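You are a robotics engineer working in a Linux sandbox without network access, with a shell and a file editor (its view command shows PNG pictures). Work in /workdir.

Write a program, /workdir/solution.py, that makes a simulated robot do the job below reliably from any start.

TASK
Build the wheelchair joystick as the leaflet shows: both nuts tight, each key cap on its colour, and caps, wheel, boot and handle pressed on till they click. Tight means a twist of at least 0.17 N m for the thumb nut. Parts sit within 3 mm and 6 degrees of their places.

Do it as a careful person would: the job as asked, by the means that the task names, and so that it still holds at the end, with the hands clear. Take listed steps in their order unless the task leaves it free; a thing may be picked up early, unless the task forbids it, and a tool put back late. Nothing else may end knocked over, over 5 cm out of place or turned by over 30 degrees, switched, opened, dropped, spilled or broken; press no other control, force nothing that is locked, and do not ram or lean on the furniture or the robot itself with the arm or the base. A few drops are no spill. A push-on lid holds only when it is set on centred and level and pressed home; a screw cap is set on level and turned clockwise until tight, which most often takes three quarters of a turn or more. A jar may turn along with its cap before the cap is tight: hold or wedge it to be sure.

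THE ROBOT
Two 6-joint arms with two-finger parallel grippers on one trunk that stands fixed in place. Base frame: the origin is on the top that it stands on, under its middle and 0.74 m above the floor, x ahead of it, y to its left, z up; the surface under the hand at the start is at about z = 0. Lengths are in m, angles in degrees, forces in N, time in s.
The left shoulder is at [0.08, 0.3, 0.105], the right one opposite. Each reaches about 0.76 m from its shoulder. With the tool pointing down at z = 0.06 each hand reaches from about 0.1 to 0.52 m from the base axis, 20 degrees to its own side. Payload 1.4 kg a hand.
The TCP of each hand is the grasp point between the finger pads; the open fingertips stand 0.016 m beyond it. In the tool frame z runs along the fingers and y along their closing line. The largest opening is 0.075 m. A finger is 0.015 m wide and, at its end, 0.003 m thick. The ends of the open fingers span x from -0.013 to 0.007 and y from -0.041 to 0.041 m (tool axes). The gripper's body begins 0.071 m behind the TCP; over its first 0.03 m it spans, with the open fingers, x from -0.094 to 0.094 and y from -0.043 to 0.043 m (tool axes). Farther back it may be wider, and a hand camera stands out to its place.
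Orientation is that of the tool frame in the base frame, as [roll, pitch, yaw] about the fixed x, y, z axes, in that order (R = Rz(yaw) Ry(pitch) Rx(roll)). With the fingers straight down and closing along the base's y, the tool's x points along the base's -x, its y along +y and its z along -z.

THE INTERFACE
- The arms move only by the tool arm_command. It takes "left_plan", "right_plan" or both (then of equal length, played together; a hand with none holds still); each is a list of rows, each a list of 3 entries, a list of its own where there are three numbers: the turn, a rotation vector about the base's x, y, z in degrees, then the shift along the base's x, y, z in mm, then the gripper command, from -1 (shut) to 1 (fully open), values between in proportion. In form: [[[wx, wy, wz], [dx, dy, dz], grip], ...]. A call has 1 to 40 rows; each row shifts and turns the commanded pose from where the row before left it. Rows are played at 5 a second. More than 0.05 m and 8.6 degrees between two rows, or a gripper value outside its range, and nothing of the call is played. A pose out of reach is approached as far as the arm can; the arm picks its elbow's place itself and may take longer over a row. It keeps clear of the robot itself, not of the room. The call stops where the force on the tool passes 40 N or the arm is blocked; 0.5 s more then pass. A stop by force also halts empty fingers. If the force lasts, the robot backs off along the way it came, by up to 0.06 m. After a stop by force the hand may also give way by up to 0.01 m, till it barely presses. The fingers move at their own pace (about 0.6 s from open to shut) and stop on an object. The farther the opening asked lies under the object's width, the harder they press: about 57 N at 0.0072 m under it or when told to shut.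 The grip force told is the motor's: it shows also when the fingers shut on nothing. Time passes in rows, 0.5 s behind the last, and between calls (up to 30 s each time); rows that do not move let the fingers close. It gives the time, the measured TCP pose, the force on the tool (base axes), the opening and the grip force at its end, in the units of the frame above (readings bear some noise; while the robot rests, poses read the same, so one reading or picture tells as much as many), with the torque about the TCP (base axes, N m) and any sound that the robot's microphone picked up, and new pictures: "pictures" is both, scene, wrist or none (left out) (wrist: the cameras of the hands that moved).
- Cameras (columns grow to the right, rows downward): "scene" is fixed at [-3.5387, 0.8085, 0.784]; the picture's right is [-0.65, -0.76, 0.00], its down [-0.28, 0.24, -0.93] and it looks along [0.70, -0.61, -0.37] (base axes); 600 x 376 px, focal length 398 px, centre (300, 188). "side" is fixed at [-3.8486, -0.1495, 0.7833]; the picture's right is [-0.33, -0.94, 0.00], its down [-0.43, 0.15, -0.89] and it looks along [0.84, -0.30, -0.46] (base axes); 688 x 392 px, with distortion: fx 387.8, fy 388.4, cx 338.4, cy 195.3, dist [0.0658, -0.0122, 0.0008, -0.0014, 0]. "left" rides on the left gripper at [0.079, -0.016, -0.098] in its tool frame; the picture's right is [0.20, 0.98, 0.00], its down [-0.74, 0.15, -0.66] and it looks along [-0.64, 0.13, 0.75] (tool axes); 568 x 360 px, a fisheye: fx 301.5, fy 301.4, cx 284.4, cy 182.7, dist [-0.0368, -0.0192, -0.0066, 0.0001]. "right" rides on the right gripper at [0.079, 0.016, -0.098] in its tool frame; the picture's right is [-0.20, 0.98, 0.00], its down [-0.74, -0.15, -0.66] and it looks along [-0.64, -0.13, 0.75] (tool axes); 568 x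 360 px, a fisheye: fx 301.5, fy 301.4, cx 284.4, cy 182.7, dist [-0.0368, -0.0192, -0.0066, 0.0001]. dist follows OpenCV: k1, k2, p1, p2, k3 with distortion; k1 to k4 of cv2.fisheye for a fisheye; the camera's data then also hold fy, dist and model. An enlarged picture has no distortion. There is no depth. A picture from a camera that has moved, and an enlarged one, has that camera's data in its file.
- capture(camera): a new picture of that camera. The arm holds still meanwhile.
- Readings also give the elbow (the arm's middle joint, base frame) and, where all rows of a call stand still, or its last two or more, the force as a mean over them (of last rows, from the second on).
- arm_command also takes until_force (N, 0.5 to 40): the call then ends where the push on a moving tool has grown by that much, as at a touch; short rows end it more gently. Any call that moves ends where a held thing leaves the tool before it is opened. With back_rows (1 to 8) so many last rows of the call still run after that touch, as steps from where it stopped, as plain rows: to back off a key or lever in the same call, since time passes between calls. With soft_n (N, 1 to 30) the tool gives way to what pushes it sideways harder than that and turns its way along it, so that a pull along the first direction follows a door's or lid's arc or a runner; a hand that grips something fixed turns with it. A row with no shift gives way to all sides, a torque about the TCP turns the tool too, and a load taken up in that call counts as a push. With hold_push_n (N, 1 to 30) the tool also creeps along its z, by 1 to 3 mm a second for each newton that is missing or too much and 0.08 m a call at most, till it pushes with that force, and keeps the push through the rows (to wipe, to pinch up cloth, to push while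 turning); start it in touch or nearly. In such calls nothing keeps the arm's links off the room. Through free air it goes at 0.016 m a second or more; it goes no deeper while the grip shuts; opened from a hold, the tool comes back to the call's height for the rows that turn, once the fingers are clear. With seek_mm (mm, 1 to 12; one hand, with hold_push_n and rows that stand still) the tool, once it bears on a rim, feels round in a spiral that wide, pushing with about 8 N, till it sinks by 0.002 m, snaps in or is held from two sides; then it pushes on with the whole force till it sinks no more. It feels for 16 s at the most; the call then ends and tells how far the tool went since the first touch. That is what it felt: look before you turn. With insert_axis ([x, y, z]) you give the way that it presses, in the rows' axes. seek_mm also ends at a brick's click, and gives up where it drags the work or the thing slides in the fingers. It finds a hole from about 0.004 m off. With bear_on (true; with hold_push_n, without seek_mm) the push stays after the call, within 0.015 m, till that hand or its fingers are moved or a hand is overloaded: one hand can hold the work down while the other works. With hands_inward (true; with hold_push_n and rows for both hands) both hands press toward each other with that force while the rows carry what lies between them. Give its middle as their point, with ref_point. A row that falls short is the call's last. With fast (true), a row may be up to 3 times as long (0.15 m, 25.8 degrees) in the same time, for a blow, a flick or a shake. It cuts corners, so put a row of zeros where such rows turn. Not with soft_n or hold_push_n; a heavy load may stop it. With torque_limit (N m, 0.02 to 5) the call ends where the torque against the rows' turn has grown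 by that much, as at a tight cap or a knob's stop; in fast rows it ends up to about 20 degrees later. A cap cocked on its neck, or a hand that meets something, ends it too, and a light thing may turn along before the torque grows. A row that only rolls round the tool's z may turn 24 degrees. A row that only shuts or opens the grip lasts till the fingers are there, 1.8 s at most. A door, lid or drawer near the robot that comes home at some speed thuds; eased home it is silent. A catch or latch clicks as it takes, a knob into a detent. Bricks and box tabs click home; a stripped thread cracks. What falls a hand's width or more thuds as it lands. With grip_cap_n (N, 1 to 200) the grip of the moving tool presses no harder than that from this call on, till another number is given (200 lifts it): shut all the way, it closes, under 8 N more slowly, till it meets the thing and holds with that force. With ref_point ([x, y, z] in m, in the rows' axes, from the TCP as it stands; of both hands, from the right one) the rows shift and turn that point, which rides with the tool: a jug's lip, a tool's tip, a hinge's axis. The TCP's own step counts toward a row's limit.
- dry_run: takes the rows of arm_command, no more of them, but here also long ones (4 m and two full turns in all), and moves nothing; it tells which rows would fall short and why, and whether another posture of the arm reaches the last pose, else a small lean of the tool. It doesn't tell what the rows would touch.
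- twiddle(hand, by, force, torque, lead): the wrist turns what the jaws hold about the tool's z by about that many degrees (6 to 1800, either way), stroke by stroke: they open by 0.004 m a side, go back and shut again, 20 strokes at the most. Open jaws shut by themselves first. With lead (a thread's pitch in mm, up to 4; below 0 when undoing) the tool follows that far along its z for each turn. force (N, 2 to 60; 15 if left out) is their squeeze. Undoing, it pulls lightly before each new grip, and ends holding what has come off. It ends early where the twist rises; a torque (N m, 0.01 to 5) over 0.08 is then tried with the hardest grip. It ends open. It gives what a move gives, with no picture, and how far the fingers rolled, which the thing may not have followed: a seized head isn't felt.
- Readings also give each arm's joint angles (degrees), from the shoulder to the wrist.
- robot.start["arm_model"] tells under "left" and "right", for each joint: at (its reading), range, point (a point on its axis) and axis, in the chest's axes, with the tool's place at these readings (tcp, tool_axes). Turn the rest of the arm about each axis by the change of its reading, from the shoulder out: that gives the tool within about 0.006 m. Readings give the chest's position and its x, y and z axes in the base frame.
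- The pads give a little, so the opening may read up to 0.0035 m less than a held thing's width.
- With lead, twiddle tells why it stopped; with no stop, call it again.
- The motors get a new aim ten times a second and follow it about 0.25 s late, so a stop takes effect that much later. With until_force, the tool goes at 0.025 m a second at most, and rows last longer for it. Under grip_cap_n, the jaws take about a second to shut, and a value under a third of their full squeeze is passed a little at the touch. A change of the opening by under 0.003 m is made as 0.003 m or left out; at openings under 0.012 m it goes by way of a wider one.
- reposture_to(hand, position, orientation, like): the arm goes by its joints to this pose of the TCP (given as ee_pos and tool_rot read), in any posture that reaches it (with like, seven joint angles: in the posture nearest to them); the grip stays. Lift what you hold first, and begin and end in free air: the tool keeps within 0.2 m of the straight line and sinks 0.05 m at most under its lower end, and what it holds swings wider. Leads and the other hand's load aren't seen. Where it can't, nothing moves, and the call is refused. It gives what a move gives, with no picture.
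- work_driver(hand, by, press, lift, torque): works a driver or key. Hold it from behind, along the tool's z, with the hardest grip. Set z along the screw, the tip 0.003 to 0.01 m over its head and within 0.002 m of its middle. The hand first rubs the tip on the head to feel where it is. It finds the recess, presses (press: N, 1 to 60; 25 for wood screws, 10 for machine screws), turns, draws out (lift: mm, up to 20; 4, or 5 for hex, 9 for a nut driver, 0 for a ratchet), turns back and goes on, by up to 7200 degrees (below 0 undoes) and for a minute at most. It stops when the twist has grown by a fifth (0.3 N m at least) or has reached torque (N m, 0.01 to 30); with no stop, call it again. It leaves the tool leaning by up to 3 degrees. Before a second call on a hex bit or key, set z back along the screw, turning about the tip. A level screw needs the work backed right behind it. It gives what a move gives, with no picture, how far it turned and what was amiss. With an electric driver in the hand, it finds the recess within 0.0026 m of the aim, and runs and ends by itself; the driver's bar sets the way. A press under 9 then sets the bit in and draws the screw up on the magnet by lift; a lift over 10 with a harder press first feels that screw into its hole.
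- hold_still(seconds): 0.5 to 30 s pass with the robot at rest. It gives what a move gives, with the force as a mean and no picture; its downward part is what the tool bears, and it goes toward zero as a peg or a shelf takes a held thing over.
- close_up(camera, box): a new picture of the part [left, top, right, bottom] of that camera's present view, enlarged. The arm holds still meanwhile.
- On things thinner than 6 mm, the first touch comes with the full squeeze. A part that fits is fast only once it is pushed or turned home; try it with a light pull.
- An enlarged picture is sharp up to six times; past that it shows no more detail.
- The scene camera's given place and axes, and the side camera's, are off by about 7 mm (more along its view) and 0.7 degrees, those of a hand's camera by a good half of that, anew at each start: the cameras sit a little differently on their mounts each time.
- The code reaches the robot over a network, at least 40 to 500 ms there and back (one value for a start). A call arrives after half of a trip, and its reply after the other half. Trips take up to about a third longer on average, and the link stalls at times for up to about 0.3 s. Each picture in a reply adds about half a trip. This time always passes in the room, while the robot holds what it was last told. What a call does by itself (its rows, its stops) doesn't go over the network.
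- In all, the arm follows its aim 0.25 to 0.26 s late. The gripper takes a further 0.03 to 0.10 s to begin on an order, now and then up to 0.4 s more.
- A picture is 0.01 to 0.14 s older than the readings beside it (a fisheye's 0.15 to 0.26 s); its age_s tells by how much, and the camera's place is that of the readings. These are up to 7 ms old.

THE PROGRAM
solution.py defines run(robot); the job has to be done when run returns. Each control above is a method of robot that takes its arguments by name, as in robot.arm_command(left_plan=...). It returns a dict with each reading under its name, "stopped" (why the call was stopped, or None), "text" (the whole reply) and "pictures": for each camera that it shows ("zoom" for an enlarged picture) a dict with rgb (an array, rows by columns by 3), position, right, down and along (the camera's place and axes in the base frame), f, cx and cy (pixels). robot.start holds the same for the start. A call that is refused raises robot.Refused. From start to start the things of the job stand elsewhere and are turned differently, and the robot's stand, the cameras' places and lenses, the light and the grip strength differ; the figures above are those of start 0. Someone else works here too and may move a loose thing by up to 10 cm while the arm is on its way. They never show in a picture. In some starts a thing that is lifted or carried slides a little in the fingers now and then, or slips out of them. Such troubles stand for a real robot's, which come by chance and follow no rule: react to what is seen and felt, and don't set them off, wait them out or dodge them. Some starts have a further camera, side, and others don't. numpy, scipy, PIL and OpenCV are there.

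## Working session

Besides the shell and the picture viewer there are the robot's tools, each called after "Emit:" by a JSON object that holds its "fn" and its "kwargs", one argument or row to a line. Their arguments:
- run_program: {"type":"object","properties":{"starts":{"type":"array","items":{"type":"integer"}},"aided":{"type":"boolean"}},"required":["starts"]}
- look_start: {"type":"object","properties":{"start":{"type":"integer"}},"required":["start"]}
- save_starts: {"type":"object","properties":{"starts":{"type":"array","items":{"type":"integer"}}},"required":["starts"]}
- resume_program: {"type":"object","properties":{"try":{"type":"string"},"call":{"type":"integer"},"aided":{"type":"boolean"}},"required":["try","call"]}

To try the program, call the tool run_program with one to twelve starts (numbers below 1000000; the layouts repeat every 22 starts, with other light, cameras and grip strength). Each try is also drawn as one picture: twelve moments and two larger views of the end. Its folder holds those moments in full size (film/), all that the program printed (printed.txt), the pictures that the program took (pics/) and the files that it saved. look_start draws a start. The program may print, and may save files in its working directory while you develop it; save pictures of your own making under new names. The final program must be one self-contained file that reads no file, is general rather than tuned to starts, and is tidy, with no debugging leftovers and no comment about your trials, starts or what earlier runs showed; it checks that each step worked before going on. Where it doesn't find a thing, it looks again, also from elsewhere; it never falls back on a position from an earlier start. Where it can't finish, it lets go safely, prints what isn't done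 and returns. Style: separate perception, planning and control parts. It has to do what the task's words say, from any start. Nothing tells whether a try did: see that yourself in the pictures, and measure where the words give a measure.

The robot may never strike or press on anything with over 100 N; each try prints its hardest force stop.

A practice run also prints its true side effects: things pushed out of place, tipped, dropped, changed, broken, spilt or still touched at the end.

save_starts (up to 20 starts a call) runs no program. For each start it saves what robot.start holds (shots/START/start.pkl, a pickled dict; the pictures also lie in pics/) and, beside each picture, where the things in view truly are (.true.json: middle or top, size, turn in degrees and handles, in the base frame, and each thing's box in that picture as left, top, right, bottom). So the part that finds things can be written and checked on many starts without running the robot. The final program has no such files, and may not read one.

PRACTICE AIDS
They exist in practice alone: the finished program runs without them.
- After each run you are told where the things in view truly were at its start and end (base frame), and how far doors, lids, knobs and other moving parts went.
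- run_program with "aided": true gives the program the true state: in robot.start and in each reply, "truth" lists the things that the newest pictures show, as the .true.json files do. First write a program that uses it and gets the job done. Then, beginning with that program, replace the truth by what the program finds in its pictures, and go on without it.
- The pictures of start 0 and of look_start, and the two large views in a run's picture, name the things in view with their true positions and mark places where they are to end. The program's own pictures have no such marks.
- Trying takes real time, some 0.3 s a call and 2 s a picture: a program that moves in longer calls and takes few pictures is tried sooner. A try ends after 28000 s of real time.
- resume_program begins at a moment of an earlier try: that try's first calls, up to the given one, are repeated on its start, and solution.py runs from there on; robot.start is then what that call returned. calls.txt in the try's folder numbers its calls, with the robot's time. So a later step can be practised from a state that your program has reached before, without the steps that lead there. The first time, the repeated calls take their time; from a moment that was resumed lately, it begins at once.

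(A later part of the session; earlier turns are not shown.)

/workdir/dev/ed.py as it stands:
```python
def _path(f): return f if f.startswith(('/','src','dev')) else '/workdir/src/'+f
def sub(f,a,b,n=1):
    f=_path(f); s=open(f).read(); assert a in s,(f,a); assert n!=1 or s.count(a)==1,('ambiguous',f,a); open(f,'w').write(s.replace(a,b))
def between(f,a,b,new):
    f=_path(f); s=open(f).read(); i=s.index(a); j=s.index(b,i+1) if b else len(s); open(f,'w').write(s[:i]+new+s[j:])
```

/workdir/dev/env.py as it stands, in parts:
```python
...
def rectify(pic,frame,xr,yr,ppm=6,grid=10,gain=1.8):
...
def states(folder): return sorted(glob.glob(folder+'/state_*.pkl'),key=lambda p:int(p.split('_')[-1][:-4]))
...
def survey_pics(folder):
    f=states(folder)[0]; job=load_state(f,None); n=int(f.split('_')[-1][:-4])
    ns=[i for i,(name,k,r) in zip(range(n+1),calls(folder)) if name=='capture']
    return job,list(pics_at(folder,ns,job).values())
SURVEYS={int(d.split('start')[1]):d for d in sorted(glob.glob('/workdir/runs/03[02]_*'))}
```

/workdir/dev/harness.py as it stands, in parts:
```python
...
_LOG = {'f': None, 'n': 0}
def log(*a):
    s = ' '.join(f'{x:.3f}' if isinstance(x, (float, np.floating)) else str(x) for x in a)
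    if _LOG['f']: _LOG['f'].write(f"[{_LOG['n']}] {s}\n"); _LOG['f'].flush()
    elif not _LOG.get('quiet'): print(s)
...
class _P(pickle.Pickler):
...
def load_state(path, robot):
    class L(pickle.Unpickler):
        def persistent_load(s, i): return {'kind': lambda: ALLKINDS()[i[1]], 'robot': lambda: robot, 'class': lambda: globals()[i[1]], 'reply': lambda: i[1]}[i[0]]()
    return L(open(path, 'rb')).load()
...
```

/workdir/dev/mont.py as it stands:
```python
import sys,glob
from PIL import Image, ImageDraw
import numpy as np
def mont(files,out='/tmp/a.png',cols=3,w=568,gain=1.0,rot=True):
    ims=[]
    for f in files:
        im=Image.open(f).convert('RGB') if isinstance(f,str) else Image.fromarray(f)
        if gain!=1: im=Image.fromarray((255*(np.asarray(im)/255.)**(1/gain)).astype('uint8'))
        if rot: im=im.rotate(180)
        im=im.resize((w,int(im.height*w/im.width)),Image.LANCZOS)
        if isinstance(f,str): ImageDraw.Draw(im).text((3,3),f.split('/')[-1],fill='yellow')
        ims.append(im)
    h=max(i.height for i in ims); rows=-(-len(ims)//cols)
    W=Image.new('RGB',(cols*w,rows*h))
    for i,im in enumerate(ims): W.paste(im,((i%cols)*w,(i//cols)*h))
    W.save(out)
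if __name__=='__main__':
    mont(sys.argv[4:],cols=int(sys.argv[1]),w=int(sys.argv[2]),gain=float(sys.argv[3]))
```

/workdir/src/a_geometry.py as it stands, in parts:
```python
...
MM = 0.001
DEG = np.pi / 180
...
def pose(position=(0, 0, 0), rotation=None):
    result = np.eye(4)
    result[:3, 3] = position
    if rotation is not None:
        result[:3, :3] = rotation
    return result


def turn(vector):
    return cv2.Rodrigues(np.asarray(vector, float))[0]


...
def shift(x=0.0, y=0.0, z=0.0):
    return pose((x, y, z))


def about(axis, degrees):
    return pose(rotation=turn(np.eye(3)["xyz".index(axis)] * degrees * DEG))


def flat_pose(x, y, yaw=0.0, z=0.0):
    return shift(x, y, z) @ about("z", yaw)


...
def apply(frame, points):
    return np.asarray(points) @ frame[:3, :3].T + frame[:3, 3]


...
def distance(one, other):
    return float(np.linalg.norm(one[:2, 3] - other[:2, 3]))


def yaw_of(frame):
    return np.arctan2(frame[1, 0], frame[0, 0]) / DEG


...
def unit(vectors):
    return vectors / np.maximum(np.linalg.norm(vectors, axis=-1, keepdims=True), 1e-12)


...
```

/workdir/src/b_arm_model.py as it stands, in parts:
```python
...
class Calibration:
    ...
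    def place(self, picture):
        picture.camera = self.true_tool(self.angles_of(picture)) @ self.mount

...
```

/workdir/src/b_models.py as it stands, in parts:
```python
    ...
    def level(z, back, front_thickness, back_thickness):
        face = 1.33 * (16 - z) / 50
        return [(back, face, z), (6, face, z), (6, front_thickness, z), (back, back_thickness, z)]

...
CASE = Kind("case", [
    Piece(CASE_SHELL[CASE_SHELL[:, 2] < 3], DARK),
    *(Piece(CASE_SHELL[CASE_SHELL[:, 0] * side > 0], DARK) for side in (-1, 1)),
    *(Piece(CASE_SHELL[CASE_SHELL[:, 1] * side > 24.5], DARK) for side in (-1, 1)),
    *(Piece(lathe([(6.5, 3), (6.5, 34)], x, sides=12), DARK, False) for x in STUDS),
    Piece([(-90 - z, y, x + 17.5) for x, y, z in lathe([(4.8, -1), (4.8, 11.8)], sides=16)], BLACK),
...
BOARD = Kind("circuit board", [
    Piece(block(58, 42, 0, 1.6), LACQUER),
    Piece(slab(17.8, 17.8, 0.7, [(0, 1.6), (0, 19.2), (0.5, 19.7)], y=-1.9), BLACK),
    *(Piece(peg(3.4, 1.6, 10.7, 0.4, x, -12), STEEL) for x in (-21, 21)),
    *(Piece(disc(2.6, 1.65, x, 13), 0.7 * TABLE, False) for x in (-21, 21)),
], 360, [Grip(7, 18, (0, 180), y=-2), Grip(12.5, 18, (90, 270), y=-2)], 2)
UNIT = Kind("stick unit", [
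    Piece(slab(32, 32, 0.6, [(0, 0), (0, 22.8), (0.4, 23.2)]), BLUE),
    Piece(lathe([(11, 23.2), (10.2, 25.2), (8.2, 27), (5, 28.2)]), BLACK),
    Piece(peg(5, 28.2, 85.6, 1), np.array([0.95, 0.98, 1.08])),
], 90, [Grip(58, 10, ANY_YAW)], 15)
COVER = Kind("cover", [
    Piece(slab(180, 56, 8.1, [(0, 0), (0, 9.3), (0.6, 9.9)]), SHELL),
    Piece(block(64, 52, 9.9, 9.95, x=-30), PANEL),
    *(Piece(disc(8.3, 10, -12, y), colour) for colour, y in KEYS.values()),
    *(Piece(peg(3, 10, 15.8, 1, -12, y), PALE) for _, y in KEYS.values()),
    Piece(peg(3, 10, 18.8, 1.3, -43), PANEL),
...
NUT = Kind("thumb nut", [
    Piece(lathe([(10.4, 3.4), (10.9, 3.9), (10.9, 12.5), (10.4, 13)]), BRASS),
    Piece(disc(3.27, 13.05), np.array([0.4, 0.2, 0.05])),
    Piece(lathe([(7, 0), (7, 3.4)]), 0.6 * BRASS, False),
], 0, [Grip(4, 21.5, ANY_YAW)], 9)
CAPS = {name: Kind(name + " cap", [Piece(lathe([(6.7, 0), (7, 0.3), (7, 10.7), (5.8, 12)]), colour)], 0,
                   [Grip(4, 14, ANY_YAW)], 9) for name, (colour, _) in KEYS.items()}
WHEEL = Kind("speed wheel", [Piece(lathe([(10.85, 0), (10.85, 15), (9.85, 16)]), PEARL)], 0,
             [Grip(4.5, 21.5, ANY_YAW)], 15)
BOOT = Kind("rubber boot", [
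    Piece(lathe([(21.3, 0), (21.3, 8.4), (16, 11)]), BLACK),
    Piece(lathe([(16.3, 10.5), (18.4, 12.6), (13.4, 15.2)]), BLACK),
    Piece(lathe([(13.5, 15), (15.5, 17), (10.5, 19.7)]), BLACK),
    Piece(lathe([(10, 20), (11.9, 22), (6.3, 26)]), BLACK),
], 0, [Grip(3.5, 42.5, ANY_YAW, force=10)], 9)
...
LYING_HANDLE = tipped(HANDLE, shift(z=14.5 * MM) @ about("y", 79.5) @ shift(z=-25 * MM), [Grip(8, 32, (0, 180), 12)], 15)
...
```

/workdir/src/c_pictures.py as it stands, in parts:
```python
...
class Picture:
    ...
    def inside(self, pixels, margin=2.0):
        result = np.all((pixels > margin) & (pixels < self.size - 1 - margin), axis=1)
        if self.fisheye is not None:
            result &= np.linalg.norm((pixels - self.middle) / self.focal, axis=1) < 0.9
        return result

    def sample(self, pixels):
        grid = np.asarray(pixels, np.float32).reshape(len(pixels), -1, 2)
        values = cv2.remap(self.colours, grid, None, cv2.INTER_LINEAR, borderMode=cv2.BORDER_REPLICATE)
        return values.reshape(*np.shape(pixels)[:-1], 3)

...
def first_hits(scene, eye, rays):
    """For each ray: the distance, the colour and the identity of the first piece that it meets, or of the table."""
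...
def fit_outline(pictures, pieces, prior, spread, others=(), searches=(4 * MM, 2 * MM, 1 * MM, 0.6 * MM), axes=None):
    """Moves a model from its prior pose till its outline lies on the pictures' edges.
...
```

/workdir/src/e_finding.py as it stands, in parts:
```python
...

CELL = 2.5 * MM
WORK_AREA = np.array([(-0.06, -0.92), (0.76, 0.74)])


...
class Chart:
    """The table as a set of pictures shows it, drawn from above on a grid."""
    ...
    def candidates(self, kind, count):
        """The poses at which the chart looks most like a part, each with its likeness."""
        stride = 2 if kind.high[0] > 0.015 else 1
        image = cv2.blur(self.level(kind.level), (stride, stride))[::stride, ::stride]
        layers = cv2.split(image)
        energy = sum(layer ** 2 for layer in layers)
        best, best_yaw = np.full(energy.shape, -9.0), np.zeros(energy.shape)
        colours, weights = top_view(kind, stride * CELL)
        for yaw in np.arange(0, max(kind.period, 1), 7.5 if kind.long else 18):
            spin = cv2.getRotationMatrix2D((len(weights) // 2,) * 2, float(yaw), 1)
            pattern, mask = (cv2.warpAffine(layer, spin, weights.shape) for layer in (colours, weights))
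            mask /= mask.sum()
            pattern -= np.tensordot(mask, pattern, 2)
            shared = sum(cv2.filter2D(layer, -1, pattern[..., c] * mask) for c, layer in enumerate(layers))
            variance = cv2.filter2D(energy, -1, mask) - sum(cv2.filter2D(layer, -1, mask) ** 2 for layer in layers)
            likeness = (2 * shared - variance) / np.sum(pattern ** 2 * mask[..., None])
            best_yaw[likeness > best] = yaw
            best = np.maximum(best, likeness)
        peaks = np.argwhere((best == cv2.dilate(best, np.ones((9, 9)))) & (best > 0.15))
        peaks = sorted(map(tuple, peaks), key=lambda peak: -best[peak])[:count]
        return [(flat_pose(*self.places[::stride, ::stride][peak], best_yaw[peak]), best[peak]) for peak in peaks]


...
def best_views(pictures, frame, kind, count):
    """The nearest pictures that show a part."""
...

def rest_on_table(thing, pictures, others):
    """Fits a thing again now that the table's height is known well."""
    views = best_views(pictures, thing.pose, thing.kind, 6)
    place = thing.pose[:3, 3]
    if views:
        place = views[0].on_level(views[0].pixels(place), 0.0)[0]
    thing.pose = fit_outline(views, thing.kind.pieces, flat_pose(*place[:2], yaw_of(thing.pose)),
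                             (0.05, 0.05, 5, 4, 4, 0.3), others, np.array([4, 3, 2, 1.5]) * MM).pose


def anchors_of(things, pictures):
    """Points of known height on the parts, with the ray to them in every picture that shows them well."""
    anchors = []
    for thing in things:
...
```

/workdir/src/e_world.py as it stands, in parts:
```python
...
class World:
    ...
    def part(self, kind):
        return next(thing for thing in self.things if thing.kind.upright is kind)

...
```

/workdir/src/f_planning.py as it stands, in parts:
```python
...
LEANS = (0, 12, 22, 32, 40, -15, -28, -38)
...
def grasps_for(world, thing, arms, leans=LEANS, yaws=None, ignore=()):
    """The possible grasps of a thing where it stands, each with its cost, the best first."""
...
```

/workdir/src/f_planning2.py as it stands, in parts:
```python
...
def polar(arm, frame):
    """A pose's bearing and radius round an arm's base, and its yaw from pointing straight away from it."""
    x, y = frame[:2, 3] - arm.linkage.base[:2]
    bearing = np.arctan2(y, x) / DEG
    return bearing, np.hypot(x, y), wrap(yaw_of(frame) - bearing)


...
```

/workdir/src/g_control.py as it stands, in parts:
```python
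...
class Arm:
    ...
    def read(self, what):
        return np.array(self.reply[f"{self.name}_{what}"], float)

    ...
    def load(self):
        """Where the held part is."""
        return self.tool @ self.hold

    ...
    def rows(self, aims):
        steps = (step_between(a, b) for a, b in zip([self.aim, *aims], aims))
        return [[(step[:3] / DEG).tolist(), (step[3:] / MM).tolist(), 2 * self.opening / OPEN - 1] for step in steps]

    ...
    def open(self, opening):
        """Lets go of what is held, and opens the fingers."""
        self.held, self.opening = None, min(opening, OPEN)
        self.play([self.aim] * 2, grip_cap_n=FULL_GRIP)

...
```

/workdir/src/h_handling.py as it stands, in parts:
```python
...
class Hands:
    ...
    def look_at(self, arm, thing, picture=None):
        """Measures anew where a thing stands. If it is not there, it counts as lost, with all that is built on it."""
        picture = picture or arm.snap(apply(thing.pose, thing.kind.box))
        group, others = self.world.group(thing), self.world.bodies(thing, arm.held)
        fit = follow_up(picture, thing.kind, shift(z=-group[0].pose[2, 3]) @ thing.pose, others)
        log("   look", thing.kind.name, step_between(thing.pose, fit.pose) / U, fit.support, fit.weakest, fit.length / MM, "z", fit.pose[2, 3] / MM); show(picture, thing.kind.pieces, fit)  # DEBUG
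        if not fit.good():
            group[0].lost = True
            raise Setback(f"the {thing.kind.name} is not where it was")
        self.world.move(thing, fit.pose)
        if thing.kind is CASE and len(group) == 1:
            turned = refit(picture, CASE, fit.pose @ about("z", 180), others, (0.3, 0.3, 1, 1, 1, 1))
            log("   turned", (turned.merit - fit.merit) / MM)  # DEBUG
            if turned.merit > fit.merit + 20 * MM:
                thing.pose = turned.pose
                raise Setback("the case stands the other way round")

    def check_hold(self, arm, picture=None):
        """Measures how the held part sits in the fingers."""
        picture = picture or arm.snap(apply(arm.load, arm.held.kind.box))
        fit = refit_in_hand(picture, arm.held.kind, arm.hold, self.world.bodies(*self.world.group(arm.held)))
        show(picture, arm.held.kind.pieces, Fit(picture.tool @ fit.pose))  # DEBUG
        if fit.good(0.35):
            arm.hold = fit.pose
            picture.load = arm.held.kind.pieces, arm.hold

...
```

View /tmp/a.png

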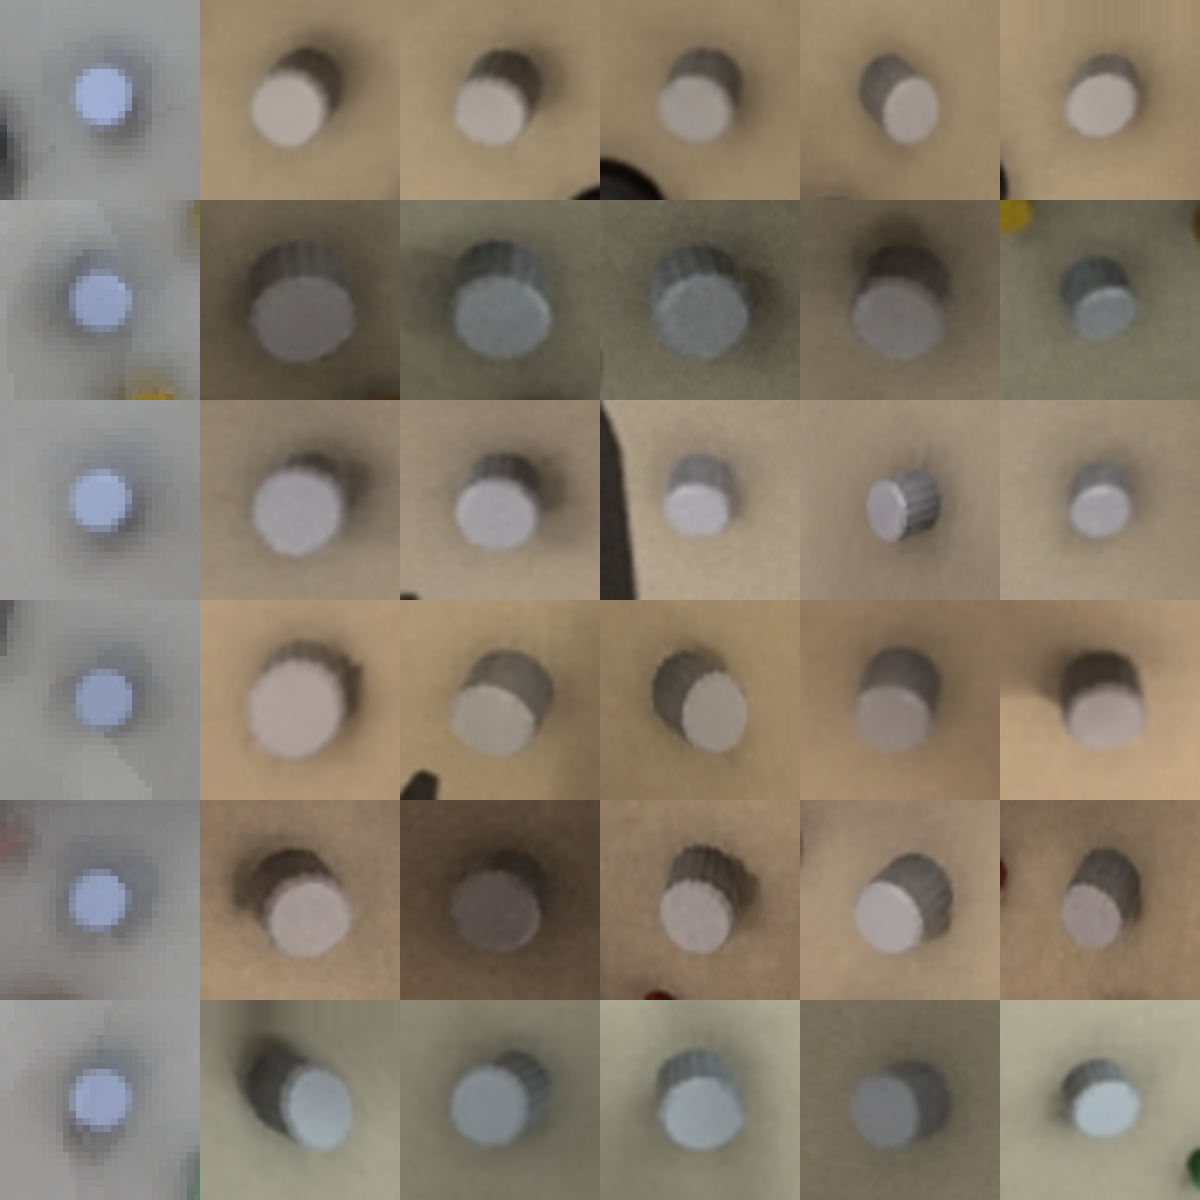

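```bash
cd /workdir; cat > dev/t_like.py <<'EOF'
exec(open('/workdir/dev/env.py').read())
_LOG['quiet']=True
cache='/tmp/charts.pkl'
KINDS=[COVER,CASE,BOARD,UNIT,LYING_HANDLE,BOOT,NUT,WHEEL,*CAPS.values()]
if not os.path.exists(cache):
    out={}
    for s,d in SURVEYS.items():
        job,pics=survey_pics(d); w=job.world; t=w.part(WHEEL)
        if t.lost:
            c=w.part(BOOT).pose[:3,3]; t.pose=shift(*(c+turn((0,0,-1.09*DEG))@np.array([0.244-0.267,-0.339+0.396,0])))
        ch=Chart(pics,w.fixtures)
        out[s]=({k.level:ch.level(k.level) for k in KINDS},ch.places,[(t.kind.name,t.pose) for t in w.things])
    pickle.dump(out,open(cache,'wb'))
C=pickle.load(open(cache,'rb'))
tv=top_view
for wb in (1,0.6,0.4):
    W=np.array([wb,1,1],np.float32)
    top_view=lambda k,c:(tv(k,c)[0]*W,tv(k,c)[1])
    print('weight',wb)
    for k in KINDS[2:]:
        L=[];R=[];O=[]
        for s,(levels,places,things) in C.items():
            ch=Chart.__new__(Chart); ch.levels={h:v*W for h,v in levels.items()}; ch.places=places
            c=ch.candidates(k,30)
            for n,p in things:
                if n==k.name:
                    i=next((i for i,(f,l) in enumerate(c) if distance(f,p)<0.012),None)
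                    L.append(0 if i is None else c[i][1]); R.append(99 if i is None else i)
            O.append(max([l for f,l in c if all(distance(f,p)>(0.1 if n in('case','cover') else 0.025) for n,p in things)],default=0))
        print('  ',k.name.ljust(14),'true',np.percentile(L,[0,10,50]),'rank',max(R),'false',np.percentile(O,[50,100]))
EOF
time python3 dev/t_like.py
```

```text
weight 1
   circuit board  true [0.69 0.8  0.85] rank 0 false [0.49 0.56]
   stick unit     true [0.55 0.65 0.72] rank 0 false [0.3  0.35]
   lying handle   true [0.71 0.89 0.91] rank 0 false [0.56 0.65]
   rubber boot    true [0.79 0.85 0.92] rank 0 false [0.62 0.78]
   thumb nut      true [0.7  0.77 0.89] rank 1 false [0.38 0.84]
   speed wheel    true [0.   0.16 0.4 ] rank 99 false [0.3  0.43]
   green cap      true [0.82 0.85 0.86] rank 0 false [0.23 0.32]
   yellow cap     true [0.78 0.89 0.91] rank 0 false [0.39 0.64]
   red cap        true [0.83 0.84 0.9 ] rank 0 false [0.71 0.86]
weight 0.6
   circuit board  true [0.59 0.73 0.8 ] rank 0 false [0.33 0.38]
   stick unit     true [0.59 0.67 0.74] rank 0 false [0.39 0.4 ]
   lying handle   true [0.85 0.91 0.93] rank 0 false [0.57 0.66]
   rubber boot    true [0.78 0.84 0.91] rank 0 false [0.59 0.71]
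   thumb nut      true [0.8  0.84 0.91] rank 1 false [0.37 0.87]
   speed wheel    true [0.45 0.62 0.73] rank 0 false [0.36 0.5 ]
   green cap      true [0.86 0.88 0.9 ] rank 0 false [0.22 0.28]
   yellow cap     true [0.82 0.92 0.94] rank 0 false [0.41 0.67]
   red cap        true [0.86 0.86 0.92] rank 0 false [0.72 0.87]
weight 0.4
   circuit board  true [0.51 0.67 0.75] rank 0 false [0.2  0.25]
   stick unit     true [0.6  0.68 0.75] rank 0 false [0.42 0.45]
   lying handle   true [0.89 0.92 0.94] rank 0 false [0.57 0.67]
   rubber boot    true [0.77 0.83 0.9 ] rank 0 false [0.56 0.65]
   thumb nut      true [0.84 0.87 0.93] rank 1 false [0.4  0.89]
   speed wheel    true [0.65 0.77 0.84] rank 0 false [0.37 0.53]
   green cap      true [0.88 0.9  0.91] rank 0 false [0.22 0.38]
   yellow cap     true [0.83 0.93 0.95] rank 0 false [0.42 0.68]
   red cap        true [0.87 0.88 0.93] rank 0 false [0.73 0.87]
real	9m4.633s
user	8m59.559s
sys	0m4.900s
```

```bash
cd /workdir; cat > /tmp/e.py <<'EOF'
exec(open('/workdir/dev/ed.py').read())
F='src/e_finding.py'
sub(F,"image = cv2.blur(self.level(kind.level), (stride, stride))[::stride, ::stride]","image = cv2.blur(self.level(kind.level), (stride, stride))[::stride, ::stride] * EMPHASIS")
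sub(F,"pattern, mask = (cv2.warpAffine(layer, spin, weights.shape) for layer in (colours, weights))","pattern, mask = (cv2.warpAffine(layer, spin, weights.shape) for layer in (colours * EMPHASIS, weights))")
sub(F,"CELL = 2.5 * MM\n","CELL = 2.5 * MM\nEMPHASIS = np.array([0.5, 1, 1], np.float32)  # Brightness counts less than hue, since shadows change it.\n")
EOF
python3 /tmp/e.py
cat > /tmp/t.py <<'EOF'
exec(open('/workdir/dev/env.py').read())
import pickle
out={}
for s,d in SURVEYS.items():
    job,pics=survey_pics(d); w=job.world; c=w.part(CASE)
    if s==17: c.pose=c.pose@about('z',180)
    vs=best_views(pics,c.pose,CASE,10)
    for p in vs: p.__dict__.pop('colours',None); p.truth=None
    out[s]=(job,vs)
with open('/tmp/caseviews.pkl','wb') as f: _P(f).dump(out)
EOF
time python3 /tmp/t.py
cat > /tmp/t2.py <<'EOF'
exec(open('/workdir/dev/env.py').read())
V=load_state('/tmp/caseviews.pkl',None); rows=[]
for s in (17,2,5,18,16,13):
    job,vs=V[s]; c=job.world.part(CASE)
    rows.append(np.hstack([rectify(p,c.pose@shift(z=0.02),(-120,120),(-45,45),1.6,1000,2.2) for p in vs[:4]]))
cv2.imwrite('/tmp/a.png',np.vstack(rows)[...,::-1])
EOF
python3 /tmp/t2.py
```

```text
real	0m8.614s
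user	0m5.244s
sys	0m3.234s
```

View /tmp/a.png

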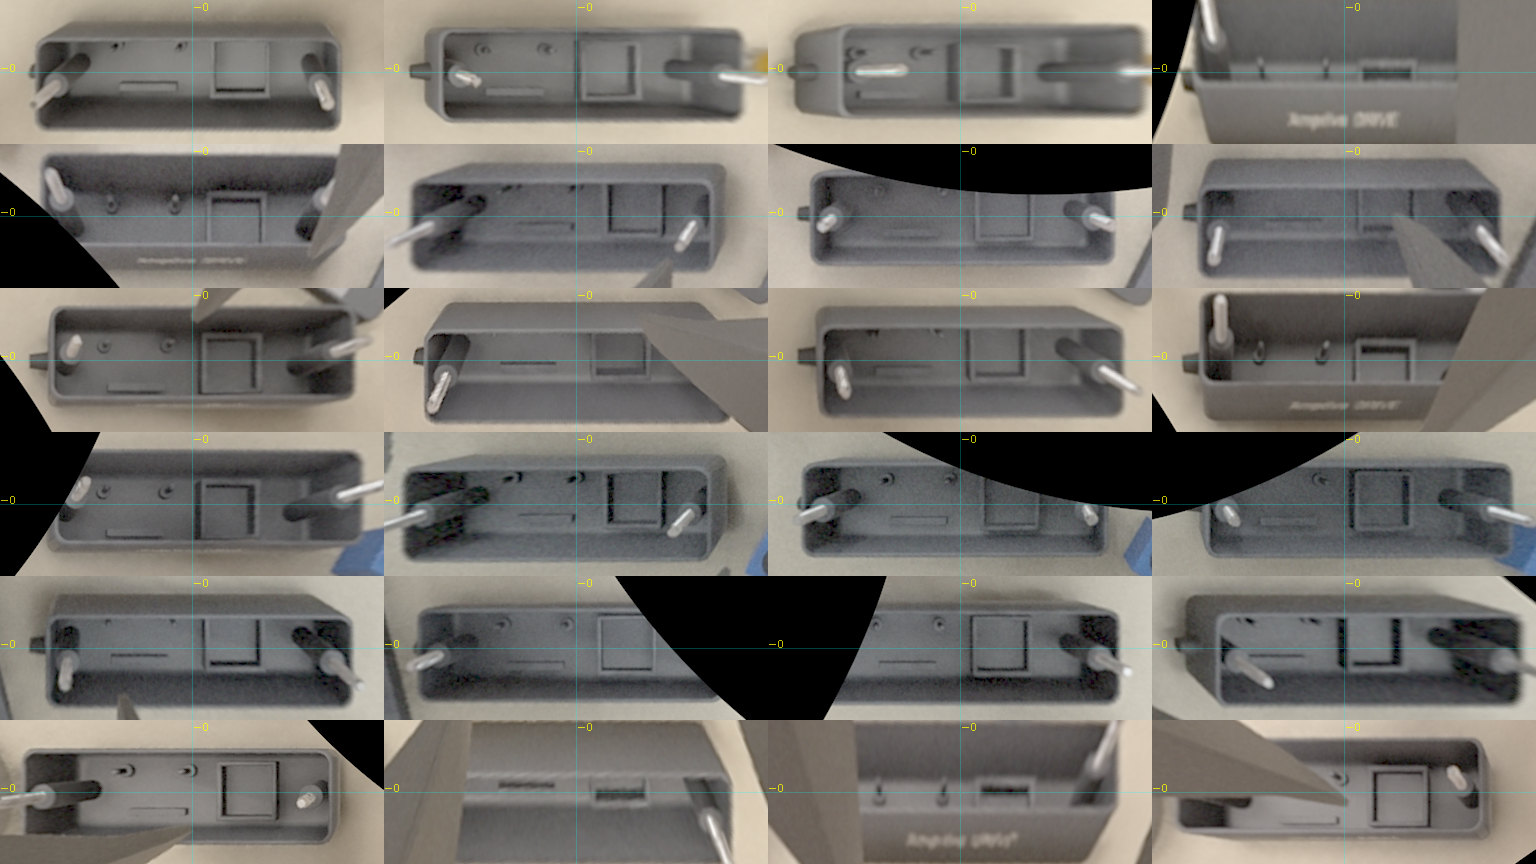

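```bash
cd /workdir; cat > /tmp/e.py <<'EOF'
exec(open('/workdir/dev/ed.py').read())
F='src/e_finding.py'
sub(F,'''def rest_on_table(''','''def pocket_contrast(pictures, frame):
    """How strongly the pictures show walls across the floor of a case, at the end where its pocket belongs."""
    floor, steps = apply(frame, np.mgrid[6:55, -8:9:2, 7:8].reshape(3, -1).T * MM), [0.0]
    for picture in pictures:
        eye, pixels = picture.camera[:3, 3], picture.pixels(floor)
        depth = first_hits([(CASE.pieces, frame), *picture.riders], eye, unit(floor - eye))[0]
        seen = picture.inside(pixels, 4) & (depth > np.linalg.norm(floor - eye, axis=1))
        profile = np.where(seen, picture.sample(pixels)[:, 0], np.nan).reshape(49, -1).mean(1)
        steps += [step for step in np.abs(np.diff(np.log(profile[::2] + 0.02), 2)) if np.isfinite(step)]
    return np.mean(steps)


def rest_on_table(''')
EOF
python3 /tmp/e.py
cat > /tmp/t2.py <<'EOF'
exec(open('/workdir/dev/env.py').read())
V=load_state('/tmp/caseviews.pkl',None); rows=[]
for s,(job,vs) in V.items():
    c=job.world.part(CASE); f=[c.pose,c.pose@about('z',180)]
    print(s,[round(pocket_contrast(vs[:n],f[0])/pocket_contrast(vs[:n],f[1]),1) for n in (3,6,10)],[(round(1e3*pocket_contrast([p],f[0])),round(1e3*pocket_contrast([p],f[1]))) for p in vs])
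EOF
python3 /tmp/t2.py
```

```text
0 [np.float64(34.0), np.float64(15.7), np.float64(14.4)] [(553, 6), (138, 16), (0, 0), (133, 17), (99, 37), (0, 0), (0, 0), (0, 0), (255, 22), (0, 0)]
1 [np.float64(10.6), np.float64(10.6), np.float64(11.9)] [(283, 29), (126, 11), (276, 25), (314, 29), (0, 0), (0, 0), (276, 22), (0, 0), (370, 8), (0, 0)]
12 [np.float64(37.1), np.float64(23.7), np.float64(23.7)] [(110, 9), (300, 8), (597, 10), (0, 0), (0, 0), (111, 20), (0, 0), (0, 0), (0, 0)]
15 [np.float64(25.9), np.float64(21.8), np.float64(20.6)] [(354, 15), (239, 8), (412, 15), (261, 19), (0, 0), (0, 0), (0, 0), (261, 18), (0, 0), (141, 6)]
3 [np.float64(12.4), np.float64(11.4), np.float64(9.2)] [(252, 31), (229, 13), (0, 13), (170, 13), (174, 15), (41, 0), (72, 0), (0, 0), (42, 3)]
4 [np.float64(11.7), np.float64(11.3), np.float64(13.2)] [(122, 20), (146, 12), (209, 9), (0, 0), (0, 0), (109, 2), (0, 0), (144, 0), (0, 0), (0, 5)]
6 [np.float64(11.3), np.float64(11.3), np.float64(9.5)] [(296, 15), (174, 25), (255, 25), (0, 0), (0, 0), (0, 0), (0, 0), (125, 26), (0, 0), (0, 0)]
9 [np.float64(10.5), np.float64(8.1), np.float64(9.9)] [(153, 10), (0, 0), (127, 15), (0, 0), (0, 0), (298, 34), (0, 0), (0, 0), (187, 8), (0, 0)]
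10 [np.float64(7.7), np.float64(7.4), np.float64(7.4)] [(176, 19), (103, 21), (271, 30), (253, 34), (0, 0), (134, 0), (0, 0)]
11 [np.float64(7.8), np.float64(5.5), np.float64(6.2)] [(208, 16), (62, 34), (253, 17), (0, 0), (182, 60), (0, 0), (0, 0), (0, 0), (0, 0), (268, 27)]
13 [np.float64(56.1), np.float64(52.8), np.float64(44.1)] [(443, 8), (0, 0), (0, 0), (368, 0), (0, 0), (369, 1), (0, 0), (220, 0), (181, 7), (0, 0)]
14 [np.float64(15.8), np.float64(16.5), np.float64(15.6)] [(242, 34), (436, 5), (206, 17), (0, 0), (212, 10), (141, 13), (0, 0), (0, 0), (0, 0), (162, 0)]
16 [np.float64(14.1), np.float64(16.1), np.float64(16.4)] [(303, 16), (153, 20), (286, 18), (363, 17), (0, 0), (0, 16), (332, 20), (0, 0), (0, 0)]
17 [np.float64(11.6), np.float64(13.1), np.float64(14.0)] [(72, 9), (156, 6), (105, 25), (0, 0), (122, 11), (149, 6), (174, 9), (121, 0)]
18 [np.float64(15.9), np.float64(12.3), np.float64(11.9)] [(292, 19), (497, 22), (327, 32), (309, 20), (218, 50), (0, 0), (0, 0), (301, 30), (0, 0), (0, 0)]
19 [np.float64(10.6), np.float64(14.8), np.float64(16.1)] [(164, 22), (280, 9), (150, 23), (0, 0), (331, 9), (226, 9), (177, 9), (253, 14)]
2 [np.float64(11.0), np.float64(12.8), np.float64(12.6)] [(202, 17), (334, 23), (99, 20), (180, 25), (248, 21), (795, 7), (236, 22), (0, 0), (0, 0)]
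5 [np.float64(13.2), np.float64(14.4), np.float64(16.9)] [(259, 14), (72, 14), (234, 16), (0, 0), (0, 0), (221, 12), (221, 0), (286, 10), (0, 0), (197, 11)]
7 [np.float64(17.3), np.float64(13.3), np.float64(12.2)] [(308, 11), (411, 18), (235, 26), (271, 27), (0, 0), (0, 32), (197, 26), (0, 0), (0, 0), (0, 0)]
8 [np.float64(21.6), np.float64(19.8), np.float64(23.8)] [(299, 10), (167, 8), (184, 12), (322, 10), (0, 0), (156, 17), (795, 11), (0, 0), (174, 9), (278, 6)]
```

```bash
cd /workdir; cat > /tmp/e.py <<'EOF'
exec(open('/workdir/dev/ed.py').read())
F='src/e_finding.py'
sub(F,'''    thing.pose = fit_outline(views, thing.kind.pieces, flat_pose(*place[:2], yaw_of(thing.pose)),
                             (0.05, 0.05, 5, 4, 4, 0.3), others, np.array([4, 3, 2, 1.5]) * MM).pose
''','''    thing.pose = fit_outline(views, thing.kind.pieces, flat_pose(*place[:2], yaw_of(thing.pose)),
                             (0.05, 0.05, 5, 4, 4, 0.3), others, np.array([4, 3, 2, 1.5]) * MM).pose
    if thing.kind is CASE:
        turned = thing.pose @ about("z", 180)
        if pocket_contrast(views, turned) > max(2 * pocket_contrast(views, thing.pose), 0.05):
            thing.pose = turned
''')
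between('src/h_handling.py','''        if thing.kind is CASE and len(group) == 1:''','''
    def check_hold''','')
EOF
python3 /tmp/e.py
cat >> dev/env.py <<'EOF'
def survey_state(s):
    job=load_state(states(SURVEYS[s])[0],None); w=job.world
    if s==17: c=w.part(CASE); c.pose=c.pose@about('z',180)
    for t in w.things:
        if t.lost and s==5: t.pose=shift(*(w.part(BOOT).pose[:3,3]+turn((0,0,-1.09*DEG))@np.array([0.244-0.267,-0.339+0.396,0]))); t.lost=False
    return job
def draw_world(w,px=380,title=''):
    im=np.full((int(0.82*px),int(1.5*px),3),90,'uint8')
    P=lambda p:np.int32(np.c_[(0.65-np.atleast_2d(p)[:,1])*px,(0.76-np.atleast_2d(p)[:,0])*px])
    q=P(w.places[w.bare]); q=q[(q[:,0]>=0)&(q[:,0]<im.shape[1])&(q[:,1]>=0)&(q[:,1]<im.shape[0])]; im[q[:,1],q[:,0]]=235
    for pcs,f in w.fixtures:
        for pc in pcs: cv2.polylines(im,[cv2.convexHull(P(apply(f,pc.points)))],True,(255,0,255))
    for a in w.arms:
        for r in (0.165,0.43): cv2.circle(im,tuple(P(a.linkage.base)[0]),int(r*px),(170,170,255))
    for t in w.things:
        for pc in t.kind.pieces: cv2.fillConvexPoly(im,cv2.convexHull(P(apply(t.pose,pc.points))),tuple(float(v) for v in np.clip(pc.colour*170,0,255)))
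    cv2.putText(im,title,(3,18),0,0.7,(255,0,0),2)
    return im
def sheet(ims,cols=3,out='/tmp/a.png'):
    ims=ims+[ims[0]*0]*(-len(ims)%cols)
    cv2.imwrite(out,np.vstack([np.hstack(ims[i:i+cols]) for i in range(0,len(ims),cols)])[...,::-1])
EOF
cat > /tmp/t2.py <<'EOF'
exec(open('/workdir/dev/env.py').read())
sheet([draw_world(survey_state(s).world,300,str(s)) for s in sorted(SURVEYS)],4)
EOF
python3 /tmp/t2.py
```

```text
(no output)
```

View /tmp/a.png

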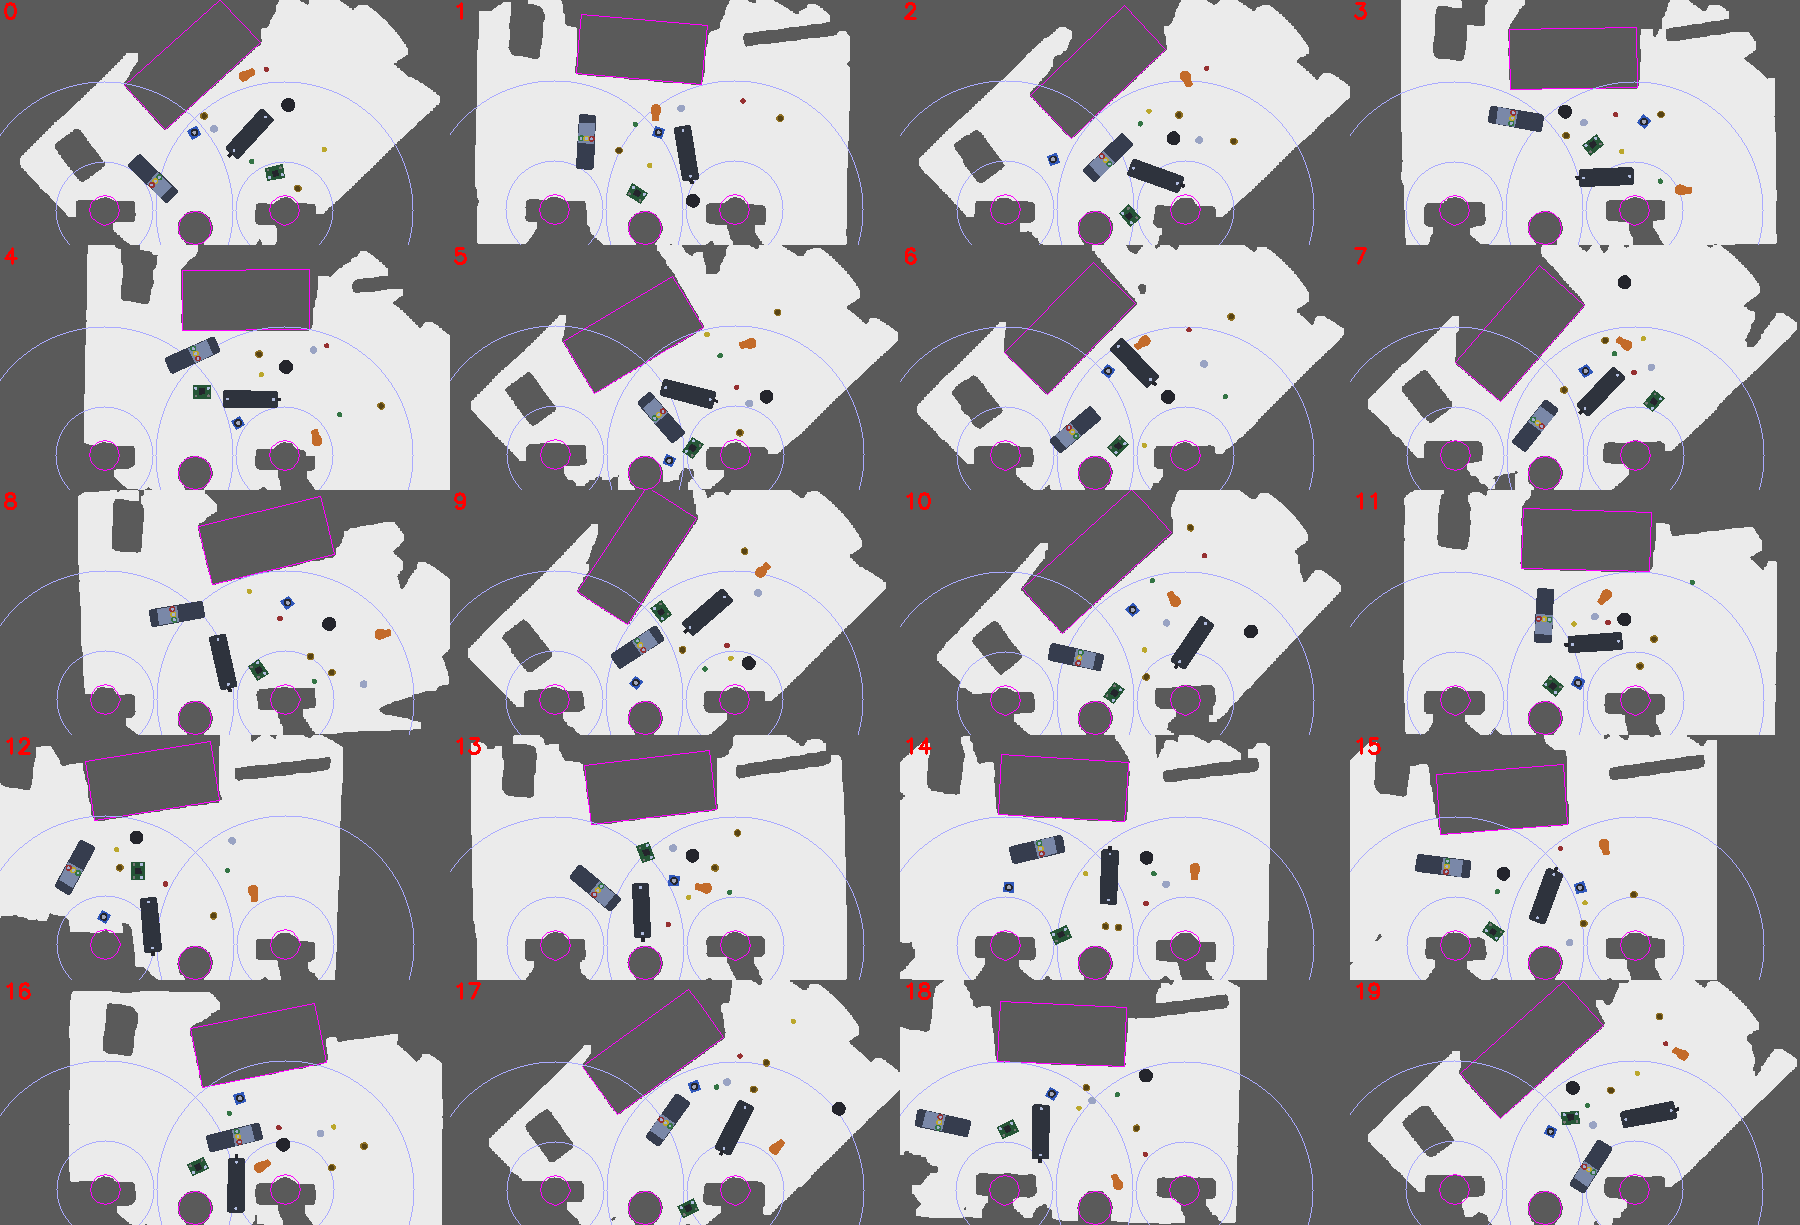

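```bash
cd /workdir; cat > /tmp/t2.py <<'EOF'
exec(open('/workdir/dev/env.py').read())
t0=time.time()
for s in sorted(SURVEYS):
    job=survey_state(s); w=job.world; out=[]
    for a in job.arms: a.parked=False
    for t in w.things:
        if grasps_for(w,t,w.arms,(0,),ignore=w.things): continue
        g=grasps_for(w,t,w.arms,LEANS[1:],ignore=w.things)
        out.append(f"{t.kind.name} r={polar(job.right,t.pose)[1]:.2f}/{polar(job.left,t.pose)[1]:.2f}/{np.hypot(*t.pose[:2,3]):.2f} "+(f"[{g[0][0]:.1f} {g[0][1].arm.name[0]} {g[0][1].lean} n{len(g)}]" if g else "NONE"))
    print(s,'; '.join(out))
print(time.time()-t0)
EOF
python3 /tmp/t2.py; python3 - <<'EOF'
import pickle
s=pickle.load(open('/workdir/shots/0/start.pkl','rb'))
print(s['arm_model']['right']['range'])
EOF
```

```text
0 thumb nut r=0.08/0.65/0.37 [1.7 r -38 n3]
1 circuit board r=0.33/0.28/0.12 [1.8 l 40 n10]
2 circuit board r=0.19/0.42/0.12 [1.2 r -15 n9]; lying handle r=0.44/0.75/0.58 [0.5 r 12 n4]
3 
4 
5 stick unit r=0.22/0.38/0.09 [1.6 r 40 n4]; thumb nut r=0.08/0.62/0.34 [3.2 r -38 n2]
6 
7 rubber boot r=0.58/0.81/0.69 [1.3 r 32 n15]
8 
9 
10 circuit board r=0.24/0.36/0.10 [1.6 r 32 n3]; thumb nut r=0.57/0.84/0.71 [1.3 r 32 n15]
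11 circuit board r=0.28/0.33/0.11 [1.8 r -15 n10]
12 stick unit r=0.61/0.09/0.34 [3.8 r 40 n2]
13 
14 
15 speed wheel r=0.22/0.38/0.11 [1.3 r -28 n41]
16 
17 yellow cap r=0.60/0.97/0.80 [1.8 r 32 n9]
18 lying handle r=0.23/0.37/0.11 [1.1 r -15 n5]
19 lying handle r=0.48/0.88/0.68 [1.1 r -15 n6]; thumb nut r=0.58/0.89/0.74 [1.3 r 32 n10]
75.33630108833313
[[-148.0, 173.0], [-88.0, 118.0], [0.0, 0.0], [2.0, 175.0], [-88.0, 88.0], [2.0, 178.0], [-118.0, 118.0]]
```

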